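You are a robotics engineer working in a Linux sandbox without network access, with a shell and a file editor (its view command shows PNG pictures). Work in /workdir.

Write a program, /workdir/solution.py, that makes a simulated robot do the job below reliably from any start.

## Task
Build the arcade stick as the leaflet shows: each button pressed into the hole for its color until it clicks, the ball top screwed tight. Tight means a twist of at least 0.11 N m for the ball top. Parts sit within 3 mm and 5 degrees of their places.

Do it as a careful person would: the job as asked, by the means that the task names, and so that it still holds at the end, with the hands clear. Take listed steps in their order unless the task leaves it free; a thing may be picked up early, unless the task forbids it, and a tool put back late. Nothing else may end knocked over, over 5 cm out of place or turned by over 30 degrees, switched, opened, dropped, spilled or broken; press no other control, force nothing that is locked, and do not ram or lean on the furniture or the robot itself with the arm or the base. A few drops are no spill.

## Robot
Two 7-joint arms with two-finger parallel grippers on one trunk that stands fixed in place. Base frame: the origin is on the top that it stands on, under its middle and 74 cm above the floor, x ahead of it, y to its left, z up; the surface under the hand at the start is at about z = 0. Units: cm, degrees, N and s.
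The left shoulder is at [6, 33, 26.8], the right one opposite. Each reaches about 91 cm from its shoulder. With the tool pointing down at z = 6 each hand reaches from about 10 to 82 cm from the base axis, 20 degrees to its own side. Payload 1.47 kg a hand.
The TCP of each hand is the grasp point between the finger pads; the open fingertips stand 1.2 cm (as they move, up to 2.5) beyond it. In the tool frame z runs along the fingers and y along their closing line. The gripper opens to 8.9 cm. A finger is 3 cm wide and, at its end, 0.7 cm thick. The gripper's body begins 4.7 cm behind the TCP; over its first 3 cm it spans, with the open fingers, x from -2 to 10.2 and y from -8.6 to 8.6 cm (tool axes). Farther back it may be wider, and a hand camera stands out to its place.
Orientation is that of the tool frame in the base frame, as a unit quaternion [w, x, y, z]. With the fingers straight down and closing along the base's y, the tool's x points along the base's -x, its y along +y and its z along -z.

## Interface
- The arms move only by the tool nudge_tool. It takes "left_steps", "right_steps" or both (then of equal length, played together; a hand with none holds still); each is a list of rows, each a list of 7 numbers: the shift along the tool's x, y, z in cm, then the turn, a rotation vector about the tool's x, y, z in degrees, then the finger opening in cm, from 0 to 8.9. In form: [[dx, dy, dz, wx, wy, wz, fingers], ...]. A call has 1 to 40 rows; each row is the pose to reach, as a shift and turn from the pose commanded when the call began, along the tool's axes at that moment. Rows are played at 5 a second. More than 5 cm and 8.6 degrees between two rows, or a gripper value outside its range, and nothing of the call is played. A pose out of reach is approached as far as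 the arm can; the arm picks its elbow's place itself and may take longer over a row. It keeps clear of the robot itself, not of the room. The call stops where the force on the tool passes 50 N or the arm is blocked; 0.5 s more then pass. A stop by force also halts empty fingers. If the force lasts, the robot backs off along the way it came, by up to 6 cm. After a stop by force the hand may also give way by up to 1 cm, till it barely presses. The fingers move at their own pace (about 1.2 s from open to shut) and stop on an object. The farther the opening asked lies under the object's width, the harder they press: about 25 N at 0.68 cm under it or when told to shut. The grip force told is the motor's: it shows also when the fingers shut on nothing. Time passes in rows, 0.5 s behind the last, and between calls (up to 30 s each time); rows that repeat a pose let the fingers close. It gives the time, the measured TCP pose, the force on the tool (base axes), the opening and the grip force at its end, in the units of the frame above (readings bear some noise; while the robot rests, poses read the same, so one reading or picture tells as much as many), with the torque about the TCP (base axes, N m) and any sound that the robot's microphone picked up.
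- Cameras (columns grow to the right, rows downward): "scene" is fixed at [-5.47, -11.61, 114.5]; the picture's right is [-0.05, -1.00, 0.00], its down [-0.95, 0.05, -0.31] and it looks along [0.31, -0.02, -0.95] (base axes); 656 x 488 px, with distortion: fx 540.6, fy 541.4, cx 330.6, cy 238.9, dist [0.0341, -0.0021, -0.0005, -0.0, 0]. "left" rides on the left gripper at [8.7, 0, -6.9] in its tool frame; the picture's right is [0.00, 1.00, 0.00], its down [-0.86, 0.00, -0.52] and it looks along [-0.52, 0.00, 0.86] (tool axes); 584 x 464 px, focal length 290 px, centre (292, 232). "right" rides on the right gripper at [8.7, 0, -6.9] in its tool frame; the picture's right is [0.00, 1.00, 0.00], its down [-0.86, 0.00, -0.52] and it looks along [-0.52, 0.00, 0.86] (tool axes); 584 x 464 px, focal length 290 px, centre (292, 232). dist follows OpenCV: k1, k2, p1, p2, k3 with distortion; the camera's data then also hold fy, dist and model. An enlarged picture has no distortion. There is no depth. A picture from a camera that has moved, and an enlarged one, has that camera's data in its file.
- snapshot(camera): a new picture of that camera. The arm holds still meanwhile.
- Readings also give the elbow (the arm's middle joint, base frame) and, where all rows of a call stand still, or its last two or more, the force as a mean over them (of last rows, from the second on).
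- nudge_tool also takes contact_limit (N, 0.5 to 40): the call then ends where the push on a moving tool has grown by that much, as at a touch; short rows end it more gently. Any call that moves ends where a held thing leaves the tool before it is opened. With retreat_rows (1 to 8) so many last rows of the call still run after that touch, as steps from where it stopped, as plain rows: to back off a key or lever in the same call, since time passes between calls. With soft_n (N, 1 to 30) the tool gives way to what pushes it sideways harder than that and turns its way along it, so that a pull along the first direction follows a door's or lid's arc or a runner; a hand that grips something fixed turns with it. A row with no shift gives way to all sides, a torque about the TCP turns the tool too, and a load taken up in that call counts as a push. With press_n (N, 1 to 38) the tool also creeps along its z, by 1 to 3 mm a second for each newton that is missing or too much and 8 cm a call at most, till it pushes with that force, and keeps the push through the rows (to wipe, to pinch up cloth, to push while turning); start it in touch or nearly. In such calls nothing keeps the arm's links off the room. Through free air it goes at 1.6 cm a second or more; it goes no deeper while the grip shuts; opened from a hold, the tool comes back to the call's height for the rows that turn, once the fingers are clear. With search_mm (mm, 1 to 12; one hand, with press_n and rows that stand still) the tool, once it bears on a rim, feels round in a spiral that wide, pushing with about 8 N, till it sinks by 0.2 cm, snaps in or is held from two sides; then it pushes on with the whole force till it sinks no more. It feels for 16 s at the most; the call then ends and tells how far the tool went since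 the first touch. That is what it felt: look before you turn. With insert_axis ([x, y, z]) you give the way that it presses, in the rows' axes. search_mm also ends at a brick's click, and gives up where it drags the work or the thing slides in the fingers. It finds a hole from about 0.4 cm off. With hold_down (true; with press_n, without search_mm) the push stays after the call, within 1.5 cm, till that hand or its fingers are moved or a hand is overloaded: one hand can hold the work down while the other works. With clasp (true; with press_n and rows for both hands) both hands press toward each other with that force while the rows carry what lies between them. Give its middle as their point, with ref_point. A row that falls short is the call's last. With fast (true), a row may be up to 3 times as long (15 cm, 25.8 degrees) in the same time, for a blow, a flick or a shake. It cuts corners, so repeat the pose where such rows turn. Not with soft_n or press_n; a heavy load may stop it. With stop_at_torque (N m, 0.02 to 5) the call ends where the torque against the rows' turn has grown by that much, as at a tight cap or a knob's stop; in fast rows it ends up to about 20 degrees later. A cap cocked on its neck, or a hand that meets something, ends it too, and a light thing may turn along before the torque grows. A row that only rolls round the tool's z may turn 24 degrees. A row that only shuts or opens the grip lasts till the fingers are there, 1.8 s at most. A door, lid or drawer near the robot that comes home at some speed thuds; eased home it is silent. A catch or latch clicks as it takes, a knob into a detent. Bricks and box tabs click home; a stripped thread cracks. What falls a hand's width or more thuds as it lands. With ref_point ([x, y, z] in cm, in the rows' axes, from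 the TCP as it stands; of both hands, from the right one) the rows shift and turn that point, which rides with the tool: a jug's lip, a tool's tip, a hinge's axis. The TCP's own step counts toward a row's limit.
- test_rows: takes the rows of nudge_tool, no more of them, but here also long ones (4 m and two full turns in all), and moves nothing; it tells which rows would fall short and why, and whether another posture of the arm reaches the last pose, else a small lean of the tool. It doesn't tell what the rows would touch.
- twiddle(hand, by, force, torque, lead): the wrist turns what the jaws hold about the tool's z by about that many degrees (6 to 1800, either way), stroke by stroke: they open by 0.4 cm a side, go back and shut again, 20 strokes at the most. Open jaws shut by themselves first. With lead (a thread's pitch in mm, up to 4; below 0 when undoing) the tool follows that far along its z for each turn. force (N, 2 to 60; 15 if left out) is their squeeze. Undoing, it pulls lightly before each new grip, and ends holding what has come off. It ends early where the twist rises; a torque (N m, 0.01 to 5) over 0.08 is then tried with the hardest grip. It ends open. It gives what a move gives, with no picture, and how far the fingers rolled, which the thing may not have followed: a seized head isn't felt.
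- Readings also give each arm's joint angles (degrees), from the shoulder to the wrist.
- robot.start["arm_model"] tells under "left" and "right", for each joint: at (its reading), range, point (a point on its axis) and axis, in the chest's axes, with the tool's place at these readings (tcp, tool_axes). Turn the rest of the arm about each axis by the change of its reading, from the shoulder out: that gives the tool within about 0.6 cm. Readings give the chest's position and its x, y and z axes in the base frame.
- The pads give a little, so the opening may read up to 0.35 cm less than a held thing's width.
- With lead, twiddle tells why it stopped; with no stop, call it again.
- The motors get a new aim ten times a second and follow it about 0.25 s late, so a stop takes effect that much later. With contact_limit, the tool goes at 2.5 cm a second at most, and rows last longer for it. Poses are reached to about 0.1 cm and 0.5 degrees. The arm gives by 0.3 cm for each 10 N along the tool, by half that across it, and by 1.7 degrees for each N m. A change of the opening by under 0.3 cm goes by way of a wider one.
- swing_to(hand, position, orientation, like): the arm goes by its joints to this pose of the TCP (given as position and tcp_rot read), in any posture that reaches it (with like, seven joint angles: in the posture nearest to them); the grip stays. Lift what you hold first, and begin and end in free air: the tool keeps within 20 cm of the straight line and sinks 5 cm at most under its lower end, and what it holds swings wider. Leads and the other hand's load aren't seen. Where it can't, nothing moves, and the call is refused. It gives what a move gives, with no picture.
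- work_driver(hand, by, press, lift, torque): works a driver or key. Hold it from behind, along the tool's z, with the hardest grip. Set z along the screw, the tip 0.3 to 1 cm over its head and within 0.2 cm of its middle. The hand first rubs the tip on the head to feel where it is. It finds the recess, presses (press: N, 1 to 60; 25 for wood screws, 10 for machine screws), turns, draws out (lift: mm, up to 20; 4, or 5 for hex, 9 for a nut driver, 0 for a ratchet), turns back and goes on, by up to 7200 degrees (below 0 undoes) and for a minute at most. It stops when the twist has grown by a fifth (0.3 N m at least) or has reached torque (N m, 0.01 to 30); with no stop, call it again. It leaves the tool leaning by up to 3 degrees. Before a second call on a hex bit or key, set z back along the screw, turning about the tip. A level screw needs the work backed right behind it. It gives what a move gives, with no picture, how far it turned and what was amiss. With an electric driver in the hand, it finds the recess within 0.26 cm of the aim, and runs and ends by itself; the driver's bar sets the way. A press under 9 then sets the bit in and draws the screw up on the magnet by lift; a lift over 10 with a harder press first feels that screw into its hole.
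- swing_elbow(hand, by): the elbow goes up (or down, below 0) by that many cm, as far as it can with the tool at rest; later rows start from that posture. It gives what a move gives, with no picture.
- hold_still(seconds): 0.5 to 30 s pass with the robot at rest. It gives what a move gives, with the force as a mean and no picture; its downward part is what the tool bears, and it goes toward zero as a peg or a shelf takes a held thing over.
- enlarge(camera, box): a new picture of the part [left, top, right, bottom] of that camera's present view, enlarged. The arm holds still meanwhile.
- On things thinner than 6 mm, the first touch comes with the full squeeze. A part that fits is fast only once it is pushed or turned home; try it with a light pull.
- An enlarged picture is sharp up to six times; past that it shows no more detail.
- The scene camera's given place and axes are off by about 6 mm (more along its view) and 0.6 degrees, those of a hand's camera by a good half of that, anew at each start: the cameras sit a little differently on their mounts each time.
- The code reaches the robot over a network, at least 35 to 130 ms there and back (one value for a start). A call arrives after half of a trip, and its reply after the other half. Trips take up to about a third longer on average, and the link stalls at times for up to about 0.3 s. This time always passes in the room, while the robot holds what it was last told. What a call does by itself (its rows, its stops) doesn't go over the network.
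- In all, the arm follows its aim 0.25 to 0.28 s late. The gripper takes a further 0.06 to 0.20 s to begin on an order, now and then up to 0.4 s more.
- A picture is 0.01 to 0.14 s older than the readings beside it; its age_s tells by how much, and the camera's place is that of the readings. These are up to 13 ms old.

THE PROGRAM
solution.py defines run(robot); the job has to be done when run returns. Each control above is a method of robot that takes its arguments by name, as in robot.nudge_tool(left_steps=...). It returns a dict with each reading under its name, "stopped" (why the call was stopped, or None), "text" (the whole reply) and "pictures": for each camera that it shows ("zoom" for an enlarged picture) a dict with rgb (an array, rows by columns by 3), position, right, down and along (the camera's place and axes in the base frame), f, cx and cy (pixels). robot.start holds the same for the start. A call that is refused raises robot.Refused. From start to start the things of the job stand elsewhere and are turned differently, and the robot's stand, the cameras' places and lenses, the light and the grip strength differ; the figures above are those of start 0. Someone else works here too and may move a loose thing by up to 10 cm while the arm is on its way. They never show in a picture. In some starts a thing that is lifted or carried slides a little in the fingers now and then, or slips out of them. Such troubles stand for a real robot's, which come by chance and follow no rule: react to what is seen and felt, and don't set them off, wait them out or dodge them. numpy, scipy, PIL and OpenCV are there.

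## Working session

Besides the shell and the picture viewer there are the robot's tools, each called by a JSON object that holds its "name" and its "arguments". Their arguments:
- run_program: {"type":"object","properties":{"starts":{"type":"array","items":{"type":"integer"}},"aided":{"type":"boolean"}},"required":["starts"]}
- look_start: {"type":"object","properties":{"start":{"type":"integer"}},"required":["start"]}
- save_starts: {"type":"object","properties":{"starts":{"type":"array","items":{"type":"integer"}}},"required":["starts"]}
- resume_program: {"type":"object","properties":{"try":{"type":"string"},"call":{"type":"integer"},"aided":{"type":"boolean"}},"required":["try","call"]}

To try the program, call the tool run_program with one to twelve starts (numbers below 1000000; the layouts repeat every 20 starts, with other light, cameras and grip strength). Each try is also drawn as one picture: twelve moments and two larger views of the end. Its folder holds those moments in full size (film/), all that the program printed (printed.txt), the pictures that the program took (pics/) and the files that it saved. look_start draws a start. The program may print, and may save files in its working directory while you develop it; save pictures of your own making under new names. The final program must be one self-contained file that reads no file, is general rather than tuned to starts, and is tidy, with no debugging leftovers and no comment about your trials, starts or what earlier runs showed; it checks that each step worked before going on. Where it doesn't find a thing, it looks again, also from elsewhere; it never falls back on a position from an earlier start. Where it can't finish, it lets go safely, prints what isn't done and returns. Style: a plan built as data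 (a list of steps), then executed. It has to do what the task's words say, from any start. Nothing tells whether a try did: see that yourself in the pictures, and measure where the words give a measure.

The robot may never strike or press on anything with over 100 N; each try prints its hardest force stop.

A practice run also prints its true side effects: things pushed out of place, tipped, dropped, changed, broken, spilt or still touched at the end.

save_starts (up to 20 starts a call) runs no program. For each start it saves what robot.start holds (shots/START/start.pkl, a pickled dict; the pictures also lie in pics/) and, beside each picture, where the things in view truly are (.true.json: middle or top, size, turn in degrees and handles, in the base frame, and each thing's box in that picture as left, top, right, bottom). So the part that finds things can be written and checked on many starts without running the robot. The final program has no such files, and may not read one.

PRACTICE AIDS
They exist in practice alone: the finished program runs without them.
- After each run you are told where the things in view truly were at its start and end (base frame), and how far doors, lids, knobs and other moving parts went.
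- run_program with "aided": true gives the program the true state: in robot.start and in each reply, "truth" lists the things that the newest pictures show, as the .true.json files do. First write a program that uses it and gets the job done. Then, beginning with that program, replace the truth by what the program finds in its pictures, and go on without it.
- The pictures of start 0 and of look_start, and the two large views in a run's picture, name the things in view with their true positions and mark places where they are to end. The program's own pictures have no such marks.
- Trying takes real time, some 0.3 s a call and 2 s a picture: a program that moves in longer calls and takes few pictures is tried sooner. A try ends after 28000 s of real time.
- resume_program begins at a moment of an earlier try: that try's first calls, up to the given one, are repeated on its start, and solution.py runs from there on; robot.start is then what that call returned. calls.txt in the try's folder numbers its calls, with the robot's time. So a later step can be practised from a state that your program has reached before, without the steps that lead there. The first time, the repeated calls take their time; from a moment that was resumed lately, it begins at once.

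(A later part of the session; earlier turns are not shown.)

```bash
cd /workdir && sed -n 1330,1903p solution.py
```

```text
            rim = circle(point, unit(eye - point), radius, 8)[0]
            rays = np.linspace(rim, eye, 25)[:-1].reshape(-1, 3)
            robot = np.vstack([hand.arm.body(option.q[None])[0], hand.other.shape(self.rest[hand.other]), TRUNK])
            free = ball_gaps(np.c_[rays, np.zeros(len(rays))], robot) > 0.3
            if free and not self.room.hides(eye, rim).any():
                yield option


# ---------------------------------------------------------------- the job

# Camera place, yaw and lean for the left hand; the right hand takes their mirror images.
SURVEYS = [[((27, 14, 52), 180, 8), ((30, 46, 52), 90, 15), ((36, 27, 52), 0, 12), ((22, 4, 52), -60, 10)],
           [((22, 30, 50), 170, 0), ((42, 50, 50), 40, 10), ((48, 14, 50), -20, 10), ((18, 2, 48), -130, 5)]]
CASE_SIDES = (-120, 0, 120)
SEEN = 0.66             # the share of an outline that must lie on edges
SQUEEZE = 0.8           # how far under a part's width the fingers are told to go
BALL_TORQUE = 0.16      # N m
THREAD_PITCH = 1.0      # mm
THREAD_LENGTH = 0.6
SHOULDER = 1.3          # how far under its tip the shaft widens
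ATTEMPTS = 12
TIME_LIMIT = 2700       # s


@dataclass(eq=False)
class Step:
    """One part to be fitted: where its foot enters, how deep it is led, and where its middle ends, on the case."""
    number: int             # of its picture in the leaflet
    text: str
    kind: Kind
    colour: str
    entry: np.ndarray
    depths: tuple
    seat: np.ndarray
    finish: Callable
    hole: int = None
    needs: "Step" = None

    def takes(self, part):
        return (part.kind, part.colour) == (self.kind, self.colour)


class Job(Planner):
    """Sees the parts and fits them."""

    def __init__(self, robot):
        super().__init__(robot)
        self.rounds = 0
        self.vain_rounds = 0    # in a row, that did not show the case and the leaflet
        self.target = None      # the case as the hand at work last saw it
        self.mishaps = (Trouble, robot.Refused, ValueError)     # what is worth another attempt

    # ---- getting to know the table

    def survey(self, poses):
        views = []
        for hand in self.hands:
            self.park(hand.other)
            for place, yaw, lean in poses if hand.load is None else ():
                if self.travel(hand, self.posture(hand, place - tool_axes(yaw, lean) @ CAMERA_AT, yaw, lean)):
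                    views.append(hand.look())
        return views

    def case_views(self, hands):
        """Close views of the case from three sides."""
        middle = self.room.case.out(UP * (PANEL + 3))
        return (self.take(self.sights(middle, hands, slant=20, side=side, distances=(15, 20))).hand.look()
                for side in CASE_SIDES)

    def get_ready(self):
        """Finds the kit, checks the cameras against the case, and gives the leaflet's colour for each hole.
        It begins anew if a view shows that the case has moved meanwhile."""
        for hand in self.hands:
            hand.slide(np.r_[hand.position[:2], 42], step=4)
        for poses in SURVEYS * 2:
            views = self.survey(poses)
            for hand in self.hands:
                balance(hand.camera, [view.renewed() for view in views if view.camera is hand.camera])
            case, agreeing = calibrate(views, find_case([view.renewed() for view in views])[0])
            views = [view.renewed() for view in views]
            leaflet, share = find_leaflet(views)
            readings = [tuple(reading) for view in views for reading in [read_leaflet(view, leaflet)] if reading]
            if len(agreeing) < 3 or share < 0.55 or not readings:
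                continue
            self.room.case, self.room.leaflet = case, leaflet
            self.room.furnish(views)
            self.room.notice(views)
            close = itertools.chain.from_iterable(self.case_views({hand: 0}) for hand in self.hands[::-1])
            close = list(itertools.takewhile(lambda view: shows_case_at(view, case), close))
            if len(close) == 2 * len(CASE_SIDES):
                self.room.case = calibrate(views + close, case)[0]
                return statistics.mode(readings)
        raise Trouble("the case or the leaflet is not to be seen")

    def look_round(self):
        """Looks the whole table over again, from other places than the last time."""
        self.rounds += 1
        views, known = self.survey(SURVEYS[self.rounds % len(SURVEYS)]), list(self.room.parts)
        case, share = find_case(views, bearing(self.room.case.axes[:, 0]) + np.arange(-44, 45, 2), self.filled())
        if share > 0.55:
            self.room.case = case
        leaflet, score = find_leaflet(views, self.room.leaflet)
        if score > 0.55:
            self.room.leaflet = leaflet
        self.vain_rounds = 0 if min(share, score) > 0.55 else self.vain_rounds + 1
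        if self.vain_rounds > 2:
            raise Hopeless("the case or the leaflet is no longer to be seen")
        self.room.furnish(views)
        self.room.notice(views)
        self.room.notice(list(self.case_views({hand: 0 for hand in self.hands if hand.load is None})))
        for part in self.room.parts:
            part.stray |= part not in known

    def look(self, hand):
        view = hand.look()
        self.room.check(view)
        return view

    def filled(self):
        return [step.hole for step in self.room.fitted]

    def case_in(self, view):
        """The case as this view shows it."""
        buttons = [part for step, part in self.room.fitted.items() if step.hole is not None]
        bare = rigid(case_outline(self.filled()))

        def outline(view, frame):
            points, tangents = joined([bare(view, frame)] + [b.kind.outline(view, frame.carry(b.frame)) for b in buttons])
            above = frame.into(points)[:, 2] > PANEL - 0.1
            return points[above], tangents[above]

        case, share = fit_frame([view], outline, self.room.case, (0.5, 0.5, 0.05, 1e-3, 1e-3, 1), (8, 5, 3, 2.5, 2.5))
        if share < 0.5:
            raise Moved("the case is not where it was")
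        if np.linalg.norm((case.origin - self.room.case.origin)[:2]) > 0.3:
            self.room.case = Frame(case.origin * [1, 1, 0], case.axes)
        return case

    # ---- finding a part

    def examine(self, part, hands):
        """Takes a close look at a spot, from a new side after each doubt; tells whether a part is there."""
        hand = self.take(self.sights(part.frame.origin, hands, side=130 * part.doubts or None)).hand
        view = self.look(hand)
        part.kind, part.trust = None, min(part.trust, 0.5)
        self.room.notice([view])
        if part not in self.room.parts:
            return False
        close = hand.look_closer(view, part.frame.origin, 3.2)
        kind, frame, share = recognise(close, KINDS[part.colour], part.frame.origin)
        colour = colour_of(shade_of(close, kind, frame), kind) if share > SEEN else None
        if colour is None or any(np.linalg.norm(frame.origin - done.frame.origin) < 1 for done in self.room.fitted_parts()):
            part.doubts += 1
            return False
        part.kind, part.frame, part.colour, part.trust = kind, settled(kind, frame), colour, 3.0
        self.room.parts = [other for other in self.room.parts
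                           if other is part or np.linalg.norm(other.frame.origin - frame.origin) > kind.width / 2]
        return True

    def find_bore(self, ball, hands):
        """Looks round the ball top from low down. It stands upright if its bore shows from no side."""
        for slant, side in [(70, side) for side in (0, 90, 180, 270)] + [(10, None)]:
            hand = self.take(self.sights(ball.frame.origin, hands, slant=slant, side=side)).hand
            close = hand.look_closer(self.look(hand), ball.frame.origin, 3.0)
            frame, share = fit_part(close, BALL, ball.frame.origin, [unit(close.position - ball.frame.origin)], 0.6)
            axis, contrast = bore_of(close, frame.origin)
            if share > SEEN and contrast > 0.27:
                ball.frame = Frame(ball.frame.origin, upright_to(axis))
                return

    def find(self, step, hands):
        """A loose part for this step, just seen from close by."""
        def unlikeliness(part):
            misfit = 0 if part.kind else abs(part.width - max(step.kind.width - 0.1, 1.7)) + 0.3
            on_case, stray = part.frame.origin[2] > PANEL, part.stray and part.trust >= 2
            return misfit + 3 - part.trust + 2 * part.doubts + on_case - 2 * stray

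        for round_ in range(3):
            if round_:
                self.look_round()
            tried = []
            while len(tried) < 8:
                likely = [part for part in self.room.parts if part.colour == step.colour
                          and part.kind in (None, step.kind) and tried.count(part) < 2 and part.doubts < 6]
                part = min(likely, key=unlikeliness, default=None)
                if part is None:
                    break
                tried.append(part)
                try:
                    if self.examine(part, hands) and step.takes(part):
                        return part
                except Unreachable:
                    part.doubts += 1
        raise Missing("none is to be found within reach")

    def look_again(self, hand, part):
        """How far the part is from where it was seen, as the hand above it sees it."""
        view, middle = self.look(hand), part.frame.origin
        rim = circle(middle, unit(view.position - middle), 1.0, 8)[0]
        if view.shows(rim).mean() < 0.6 or self.room.hides(view.position, rim).mean() > 0.4:
            return np.zeros(3)
        close = hand.look_closer(view, middle, 3.0)
        frame, share = fit_part(close, part.kind, middle, [part.frame.axes[:, 2]], 0.6, (1, 1, 1, 5, 5, 5))
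        if share < SEEN - 0.1 or np.linalg.norm(frame.origin - middle) > 0.7:
            self.room.notice([view])
            raise Trouble("it has moved")
        return frame.origin - middle

    # ---- picking up and putting down

    def reach_for(self, part, hands):
        """Goes to where a grip on the part begins; if there is none, on a neighbour that is in the way."""
        def apart(other):
            return np.linalg.norm(other.frame.origin - part.frame.origin)

        neighbours = sorted((other for other in self.room.parts if other is not part and apart(other) < 9), key=apart)
        neighbours = (other for other in neighbours[:2] if self.examine(other, hands))
        for each in (candidate for other in itertools.chain([None], neighbours) for candidate in (part, other) if candidate):
            with contextlib.suppress(Unreachable):
                return each, self.take(self.choices(grasp_options(each), hands, but=each), patience=25)
        part.doubts += 1
        raise Unreachable("no hand can get at it")

    def pick(self, part, hands):
        part, option = self.reach_for(part, hands)
        hand, kind = option.hand, part.kind
        self.shunned.append(option)
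        shift = self.look_again(hand, part)
        goal = option.position + shift
        hand.settle(goal + option.back, option.axes)
        hand.slide(goal, step=0.45, contact_limit=5)
        if np.linalg.norm(hand.position - goal) > 0.3:
            hand.slide(goal + option.back)
            raise Trouble("the fingers met something on their way to it")
        if hand.position[2] - fingertip(kind.width) > part.frame.origin[2] + kind.grip - 0.15 and angle(hand.axes[:, 2], -UP) < 2:
            hand.slide(goal - 0.6 * UP, step=0.1, contact_limit=2)
            hand.slide(hand.position + UP * (fingertip(kind.width) - fingertip(hand.gap)))
        hand.fingers(kind.width - SQUEEZE)
        held = Frame(*hand.pose).hold(Frame(part.frame.origin + shift, part.frame.axes))
        held.origin[1] = 0
        if kind.reversible and held.axes[2, 2] > 0:
            held = Frame(held.origin, held.axes * [1, -1, -1])
        if hand.grips(kind):
            hand.load, hand.gripped = replace(part, frame=held), held
            if not hand.slide(goal + option.back, step=0.6, contact_limit=8):
                self.room.parts.remove(part)
                self.shunned.pop()
                return hand
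        hand.load = None
        hand.fingers(option.gap)
        hand.slide(goal + option.back)
        raise Trouble("the fingers could not lift it")

    def load_in(self, hand, view):
        """Measures how the part sits in the fingers: as gripped but for a slide up or down, unless it clearly shows otherwise."""
        kind, tool = hand.load.kind, Frame(*hand.pose)
        gripped = tool.carry(hand.gripped)

        def clear_of_pads(view, frame):
            points, tangents = kind.outline(view, frame)
            clear = np.abs((points - frame.origin) @ tool.axes[:, 1]) < hand.gap / 2 - 0.05
            return points[clear], tangents[clear]

        close = hand.look_closer(view, gripped.origin, 3.0).renewed(blind=np.zeros((0, 4)))
        middles, axis = gripped.origin + np.arange(-1.0, 0.55, 0.1)[:, None] * UP, gripped.axes[:, 2]
        axes = [turn(tool.axes[:, 1] * pitch) @ axis for pitch in ([0] if kind.sphere else range(-60, 61, 4))]
        slid = fit_part(close, kind, middles, [axis], 0.1, (0.1, 0.1, 0.1, 1, 1.5, 1), tool.axes, clear_of_pads)
        turned = fit_part(close, kind, middles[::5], axes, 1.2, (1, 0.3, 1, 2, 10, 2), tool.axes, clear_of_pads)
        crept = np.linalg.norm(turned[0].out(kind.grip * UP) - gripped.out(kind.grip * UP))
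        frame, share = turned if turned[1] > slid[1] + 0.04 + min(0.25 * crept, 0.2) else slid
        if share > SEEN - 0.15:
            hand.load.frame = tool.hold(frame)

    def pose_for(self, hand, foot, tilt=0.0):
        """The tool's pose, near the present one, that holds the part's lowest point at the foot."""
        load = hand.load
        axis = load.frame.axes[:, 2]
        if load.kind.reversible and (hand.axes @ axis)[2] < 0:
            axis = -axis
        axes = righted(hand.axes, axis, tilt)
        return foot + UP * load.kind.lowest(axes @ axis) - axes @ load.frame.origin, axes

    def let_go(self, hand):
        """Opens the fingers a little and draws them up; the part is a loose one again."""
        part, hand.load = replace(hand.held(), doubts=0, stray=True), None
        self.room.parts.append(part)
        hand.fingers(part.kind.width + 0.9)
        hand.slide(hand.position + 4 * UP, step=1.0)

    def put_down(self, hand):
        """Stands the held part on a free place near the case, as upright as the hand can."""
        kind = hand.load.kind
        tilts = [(tilt / 8 + 20 * (tilt > kind.topples), tilt) for tilt in (0, 6, 12, 22, 45, 70, 95, 130)]
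        options = place_options(hand.load, self.room.resting_places(self.room.case.origin), tilts, kind.width + 0.9, 3.0)
        option = self.take(self.choices(options, {hand: 0}))
        foot = option.position + option.axes @ hand.load.frame.origin
        foot[2], tilt = self.room.floor(foot), angle(option.axes @ hand.load.frame.axes[:, 2], UP)
        view = hand.look()
        self.load_in(hand, view)
        self.room.notice([view])
        position, axes = self.pose_for(hand, foot, min(tilt, 180 - tilt) if kind.reversible else tilt)
        if np.linalg.norm(rotvec(axes @ option.axes.T)) > 8:
            raise Trouble("it has turned in the fingers")
        if any(np.linalg.norm(part.frame.origin - foot) < 4 for part in self.room.parts):
            raise Trouble("the place to put it down is taken")
        hand.settle(position + 1.5 * UP, axes)
        for limit in (2.5, 6):
            hand.slide(position - 0.3 * UP, step=0.12, contact_limit=limit)
            if hand.pose[0][2] < position[2] + 0.3:
                break
        if hand.pose[0][2] > position[2] + 1.1:
            self.shunned.append(option)
            hand.slide(position + option.back)
            raise Trouble("something is in the way of putting it down")
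        self.let_go(hand)

    # ---- fitting

    def fitting_options(self, step, load):
        case, rise = self.room.case, 4.2 if step.hole is not None else 2.5
        options = []
        for rank, depth in enumerate(step.depths):
            feet = [(rank, case.out(step.entry) - depth * UP)]
            options += place_options(load, feet, [(0, 0)], load.kind.width + 0.9, rise + depth)
        for option in options:
            option.cost += np.linalg.norm(case.into(option.position + option.axes @ CAMERA_AT)[:2] - (0, -3)) / 8
        return options

    def handicaps(self, step):
        """For each hand, the cost of having to hand the part over."""
        load = Part(step.colour, Frame(UP * (fingertip(step.kind.width) - step.kind.bites[0] + step.kind.grip),
                                       tool_axes(0)), step.kind.width, step.kind)
        options = self.fitting_options(step, load)
        best = {hand: next(self.choices(options, {hand: 0}), None) for hand in self.hands}
        return {hand: min(option.cost / 3, 6) if option else 8 for hand, option in best.items()}

    def line_up(self, hand, step, planned, offset):
        """Brings the held part by sight to just over its place; gives the tool's position when its foot enters."""
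        for _ in range(4):
            view = self.look(hand)
            self.target = self.case_in(view)
            self.load_in(hand, view)
            position, axes = self.pose_for(hand, self.target.out(step.entry + offset))
            if np.linalg.norm(rotvec(axes @ planned.axes.T)) > 10 or np.linalg.norm(position - planned.origin) > 0.7:
                raise Trouble("it has shifted in the fingers")
            hover = position + (1.0 if step.hole is not None else 0.6) * UP
            lined_up = np.linalg.norm(hover - hand.pose[0]) < 0.3 and np.linalg.norm(rotvec(axes @ hand.axes.T)) < 3
            hand.settle(hover, axes)
            if lined_up:
                break
        return position

    @staticmethod
    def lower(hand, position, depth):
        """Lowers the tool from a position till it touches, and gives how far it came.
        A part that rests on the shaft's shoulder is tried a little to each side."""
        axes, offsets = hand.axes, [*circle(0, UP, 0.09, 6)[0], *circle(0, UP, 0.15, 12)[0][1::2]]
        hand.slide(position - depth * UP, step=0.12, contact_limit=4)
        for offset in offsets if depth > SHOULDER + 0.4 else ():
            if abs(position[2] - hand.pose[0][2] - SHOULDER) > 0.2:
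                break
            hand.slide(position + offset - (SHOULDER - 0.3) * UP, axes=axes)
            hand.slide(position + offset - depth * UP, step=0.12, contact_limit=4)
        return position[2] - hand.pose[0][2]

    def lead_in(self, hand, step, option):
        """Lowers the held part into its hole or over the shaft; if it catches, again a little to each side."""
        depth = step.entry[2] + step.kind.foot - (option.position + option.axes @ hand.load.frame.origin)[2]
        for attempt, offset in enumerate([0 * UP, 0 * UP, *circle(0, UP, 0.12, 4)[0]]):
            position = self.line_up(hand, step, Frame(option.position + depth * UP, option.axes), offset)
            hover = hand.position
            reached = self.lower(hand, position, depth)
            if reached > min(depth - 0.25, SHOULDER + 0.5 if attempt < 3 else 0.55):
                return
            hand.slide(hover)
        self.shunned.append(option)
        raise Trouble("it does not go in")

    def rise_of(self, step, hand):
        """How far above its seat the part is seen to sit; None if it is not seen straight on its place."""
        seat = self.room.case.out(step.seat)
        for side in (None, 60, 240):
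            hand = self.take(self.sights(seat + UP, {hand: 0, hand.other: 3}, radius=0.3, slant=45, side=side)).hand
            view = hand.look()
            self.target = self.case_in(view)
            seat = self.target.out(step.seat)
            close = hand.look_closer(view, seat + UP, 3.5)
            frame, share = max((fit_frame([close], self.showing(step.kind), Frame(seat + rise * UP, np.eye(3)),
                                          (0.04, 0.04, 1, 1, 1, 1e-3), np.array([0.12, 0.08, 0.08]) * close.scale(seat))
                                for rise in np.arange(0, 4, 0.1)), key=lambda fit: fit[1])
            if share > SEEN - 0.1 and colour_of(shade_of(close, step.kind, frame), step.kind) == step.colour:
                return frame.origin[2] - seat[2]
        return None

    @staticmethod
    def showing(kind):
        """The outline of a part, without what is sunk in the case."""
        def outline(view, frame):
            points, tangents = kind.outline(view, frame)
            return points[points[:, 2] > PANEL - 0.05], tangents[points[:, 2] > PANEL - 0.05]
        return outline

    def come_over(self, hand, position, gap, rise):
        """Brings a hand, this one if it can, fingers down to a little above a position on the case."""
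        options = [Option(angle(heading(yaw), hand.axes[:, 0]) / 30, position, tool_axes(yaw), gap, rise * UP) for yaw in YAWS]
        return self.take(self.choices(options, {hand: 0, hand.other: 3}, but=self.room.part_at(position))).hand

    def press_home(self, hand, step):
        """Presses a button that stands in its hole till it clicks."""
        seated = self.target.out(step.seat) + UP * (step.kind.profile[-1][0] + fingertip(0))
        hand = self.come_over(hand, seated, 0.0, 2.4)
        for push, limit in ((0.4, 20), (0.8, 35)):
            hand.slide(seated - push * UP, step=0.25, contact_limit=limit)
            proud = hand.pose[0][2] - seated[2]
            hand.slide(seated + 2.4 * UP)
            if proud > 0.7:
                raise Trouble("it sits askew on its hole")
            if abs(proud) < 0.2 and any(each.clicked for each in self.hands):
                return
        rise = self.rise_of(step, hand)
        if rise is None or rise > 0.1:
            raise Trouble("it did not click home")

    def see_down(self, hand, step):
        """Checks that a part has slid down the shaft."""
        rise = self.rise_of(step, hand)
        if rise is None or rise > 0.2:
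            raise Trouble("it did not slide down the shaft")

    def screw_on(self, hand, step):
        """Turns the ball top that stands on the shaft till it is tight; one that jams on its way is undone a turn."""
        rise, tight = THREAD_LENGTH, False
        for _ in range(3):
            grip = self.target.out(step.seat) + UP * (rise + fingertip(BALL.width) - BALL.bites[0])
            hand = self.come_over(hand, grip, BALL.width + 1.2, 3.5)
            stopped = hand.slide(grip, step=0.3, contact_limit=4)
            if tight and not stopped:
                hand.twiddle(-360, -THREAD_PITCH)
            for _ in range(4):
                stopped = stopped or hand.twiddle(1080, THREAD_PITCH, torque=BALL_TORQUE)
            hand.slide(grip + 3.5 * UP)
            rise, tight = self.rise_of(step, hand), "torque asked" in (stopped or "")
            if rise is None:
                break
            if tight and rise < 0.2:
                return
        raise Trouble("it did not come down tight")

    def fetch(self, step):
        """The hand that holds this step's part, or one that lay in its way."""
        for hand in self.hands:
            if hand.load:
                return hand
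        hands = self.handicaps(step)
        part = self.find(step, hands)
        if part.kind is BALL:
            self.find_bore(part, hands)
        return self.pick(part, hands)

    def set_in(self, hand, step):
        """Sets the held part on its place; tells whether it did, or only put it down for a better grip."""
        ready = step.takes(hand.load) and angle(hand.load.frame.axes[:, 2], -UP) < STRAIGHT
        try:
            option = self.take(self.choices(self.fitting_options(step, hand.load) if ready else [], {hand: 0}))
        except Unreachable:
            self.put_down(hand)
            return False
        try:
            self.lead_in(hand, step, option)
            self.let_go(hand)
        except Slipped:
            hand.slide(option.position + option.back)
            if self.rise_of(step, hand) is None:
                raise
        return True

    def fit(self, step):
        """One attempt at a step; tells whether it is done. A part that is not found may be on its place already."""
        for hand in self.hands:
            hand.clicked = False
        try:
            hand = self.fetch(step)
            if not self.set_in(hand, step):
                return False
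        except Missing:
            hand = self.hands[0]
            if self.rise_of(step, hand) is None:
                raise
        try:
            step.finish(self, hand, step)
        except Moved:
            self.look_round()
            self.target = self.room.case
            step.finish(self, hand, step)
        self.room.fit(step, Part(step.colour, Frame(step.seat, np.eye(3)), step.kind.width, step.kind))
        return True

    def carry_out(self, step):
        self.shunned.clear()
        for part in filter(step.takes, self.room.parts):
            part.doubts = 0
        reason, changed = "it could not be brought into a grip that fits it", False
        for _ in range(ATTEMPTS):
            if self.hands[0].time > TIME_LIMIT:
                raise Hopeless("too much has gone wrong")
            try:
                if changed:
                    self.look_round()
                changed = False
                if self.fit(step):
                    return
            except (Missing, Hopeless):
                raise
            except self.mishaps as trouble:
                reason, changed = str(trouble), isinstance(trouble, (Moved, Slipped))
        raise Trouble(reason)

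    def empty_hands(self):
        for hand, _ in itertools.product(self.hands, range(4)):
            if hand.load:
                with contextlib.suppress(Trouble):
                    self.put_down(hand)

    def execute(self, plan):
        """Carries the steps out and gives the reasons for those left undone. One that fails gets a second turn
        before the leaflet's next picture, and a last one at the end."""
        undone = {}
        turns = [step for _, steps in itertools.groupby(plan, lambda step: step.number) for step in list(steps) * 2]
        for step in turns + plan:
            if step.needs in undone:
                undone[step] = "the part under it is not on"
            elif step not in self.room.fitted:
                try:
                    self.carry_out(step)
                    undone.pop(step, None)
                except Trouble as trouble:
                    undone[step] = str(trouble)
                    self.empty_hands()
                    if isinstance(trouble, Hopeless):
                        return {step: undone.get(step, str(trouble)) for step in plan if step not in self.room.fitted}
        return undone


def settled(kind, frame):
    """A frame that is nearly upright, made quite so."""
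    axis = frame.axes[:, 2]
    upright = angle(axis, UP) < 7 or (kind.reversible and angle(axis, -UP) < 7)
    return Frame(frame.origin, np.eye(3)) if upright else frame


def make_plan(colours):
    """The leaflet's steps: the buttons row by row, then washer, cover and ball top."""
    tip = np.r_[SHAFT[:2], SHAFT_TOP]
    buttons = [Step(2 + hole // 4, f"{colour} {hole_kind(hole).name} in hole {hole + 1}", hole_kind(hole), colour,
                    HOLES[hole], (0.9, 0.7), HOLES[hole] - 0.6 * UP, Job.press_home, hole)
               for hole, colour in enumerate(colours)]
    washer = Step(5, "dust washer on the shaft", WASHER, "white", tip, (2.8, 1.5), SHAFT + 0.1 * UP, Job.see_down)
    cover = Step(6, "shaft cover on the shaft", COVER, "red", tip, (3.0, 2.0), SHAFT + 1.5 * UP, Job.see_down, needs=washer)
    ball = Step(7, "ball top screwed tight", BALL, "red", tip, (0.4,), SHAFT + 4.38 * UP, Job.screw_on, needs=cover)
    return [*buttons, washer, cover, ball]


def run(robot):
    job = Job(robot)
    try:
        plan = make_plan(job.get_ready())
    except Trouble as trouble:
        print(f"Nothing is done: {trouble}")
        return
    for step, reason in job.execute(plan).items():
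        print(f"Not done: {step.text}: {reason}")
    for hand in job.hands:
        with contextlib.suppress(Trouble):
            job.park(hand)
```

```bash
cd /workdir && cat > /tmp/rounds.py <<'E'
import glob,re
for d in sorted(glob.glob('runs/02[45]_*')):
    calls=[l.split() for l in open(d+'/calls.txt') if l.strip() and l.split()[0].isdigit()]
    runs=[];n=0;first=None
    for c in calls:
        name=c[3]
        if name=='snapshot':
            if n==0:first=(c[0],c[1])
            n+=1
        elif name=='enlarge':
            if n>=6: runs.append((first,n))
            n=0
    print(d,'end %ss'%calls[-1][1],'twiddles',sum(c[3]=='twiddle' for c in calls),'long snapshot runs',runs)
E
python /tmp/rounds.py
```

```text
runs/024_start200 end 1133.1s twiddles 3 long snapshot runs [(('5', '7.6'), 15)]
runs/024_start221 end 1297.9s twiddles 3 long snapshot runs [(('5', '7.5'), 15)]
runs/024_start242 end 1086.9s twiddles 3 long snapshot runs [(('6', '10.5'), 15)]
runs/024_start263 end 1080.2s twiddles 3 long snapshot runs [(('7', '12.6'), 15)]
runs/024_start284 end 961.9s twiddles 3 long snapshot runs [(('6', '9.9'), 15)]
runs/024_start305 end 1101.1s twiddles 3 long snapshot runs [(('6', '10.6'), 15)]
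runs/024_start326 end 916.6s twiddles 3 long snapshot runs [(('7', '17.8'), 15)]
runs/024_start347 end 1004.2s twiddles 3 long snapshot runs [(('6', '9.9'), 15)]
runs/024_start368 end 1006.8s twiddles 3 long snapshot runs [(('6', '11.1'), 15)]
runs/024_start389 end 976.9s twiddles 3 long snapshot runs [(('5', '7.7'), 15)]
runs/025_start410 end 1055.9s twiddles 3 long snapshot runs [(('5', '7.2'), 15)]
runs/025_start431 end 1078.4s twiddles 3 long snapshot runs [(('6', '11.4'), 15)]
runs/025_start452 end 1042.1s twiddles 3 long snapshot runs [(('7', '11.3'), 15)]
runs/025_start473 end 1078.6s twiddles 3 long snapshot runs [(('6', '10.1'), 15)]
runs/025_start494 end 1230.0s twiddles 3 long snapshot runs [(('6', '11.1'), 15)]
runs/025_start515 end 1048.3s twiddles 3 long snapshot runs [(('5', '7.1'), 15)]
runs/025_start536 end 1019.7s twiddles 3 long snapshot runs [(('7', '18.2'), 15)]
runs/025_start557 end 1061.7s twiddles 3 long snapshot runs [(('6', '10.9'), 15)]
runs/025_start578 end 1073.7s twiddles 3 long snapshot runs [(('7', '18.5'), 15)]
runs/025_start599 end 1116.9s twiddles 3 long snapshot runs [(('7', '12.8'), 15)]
```

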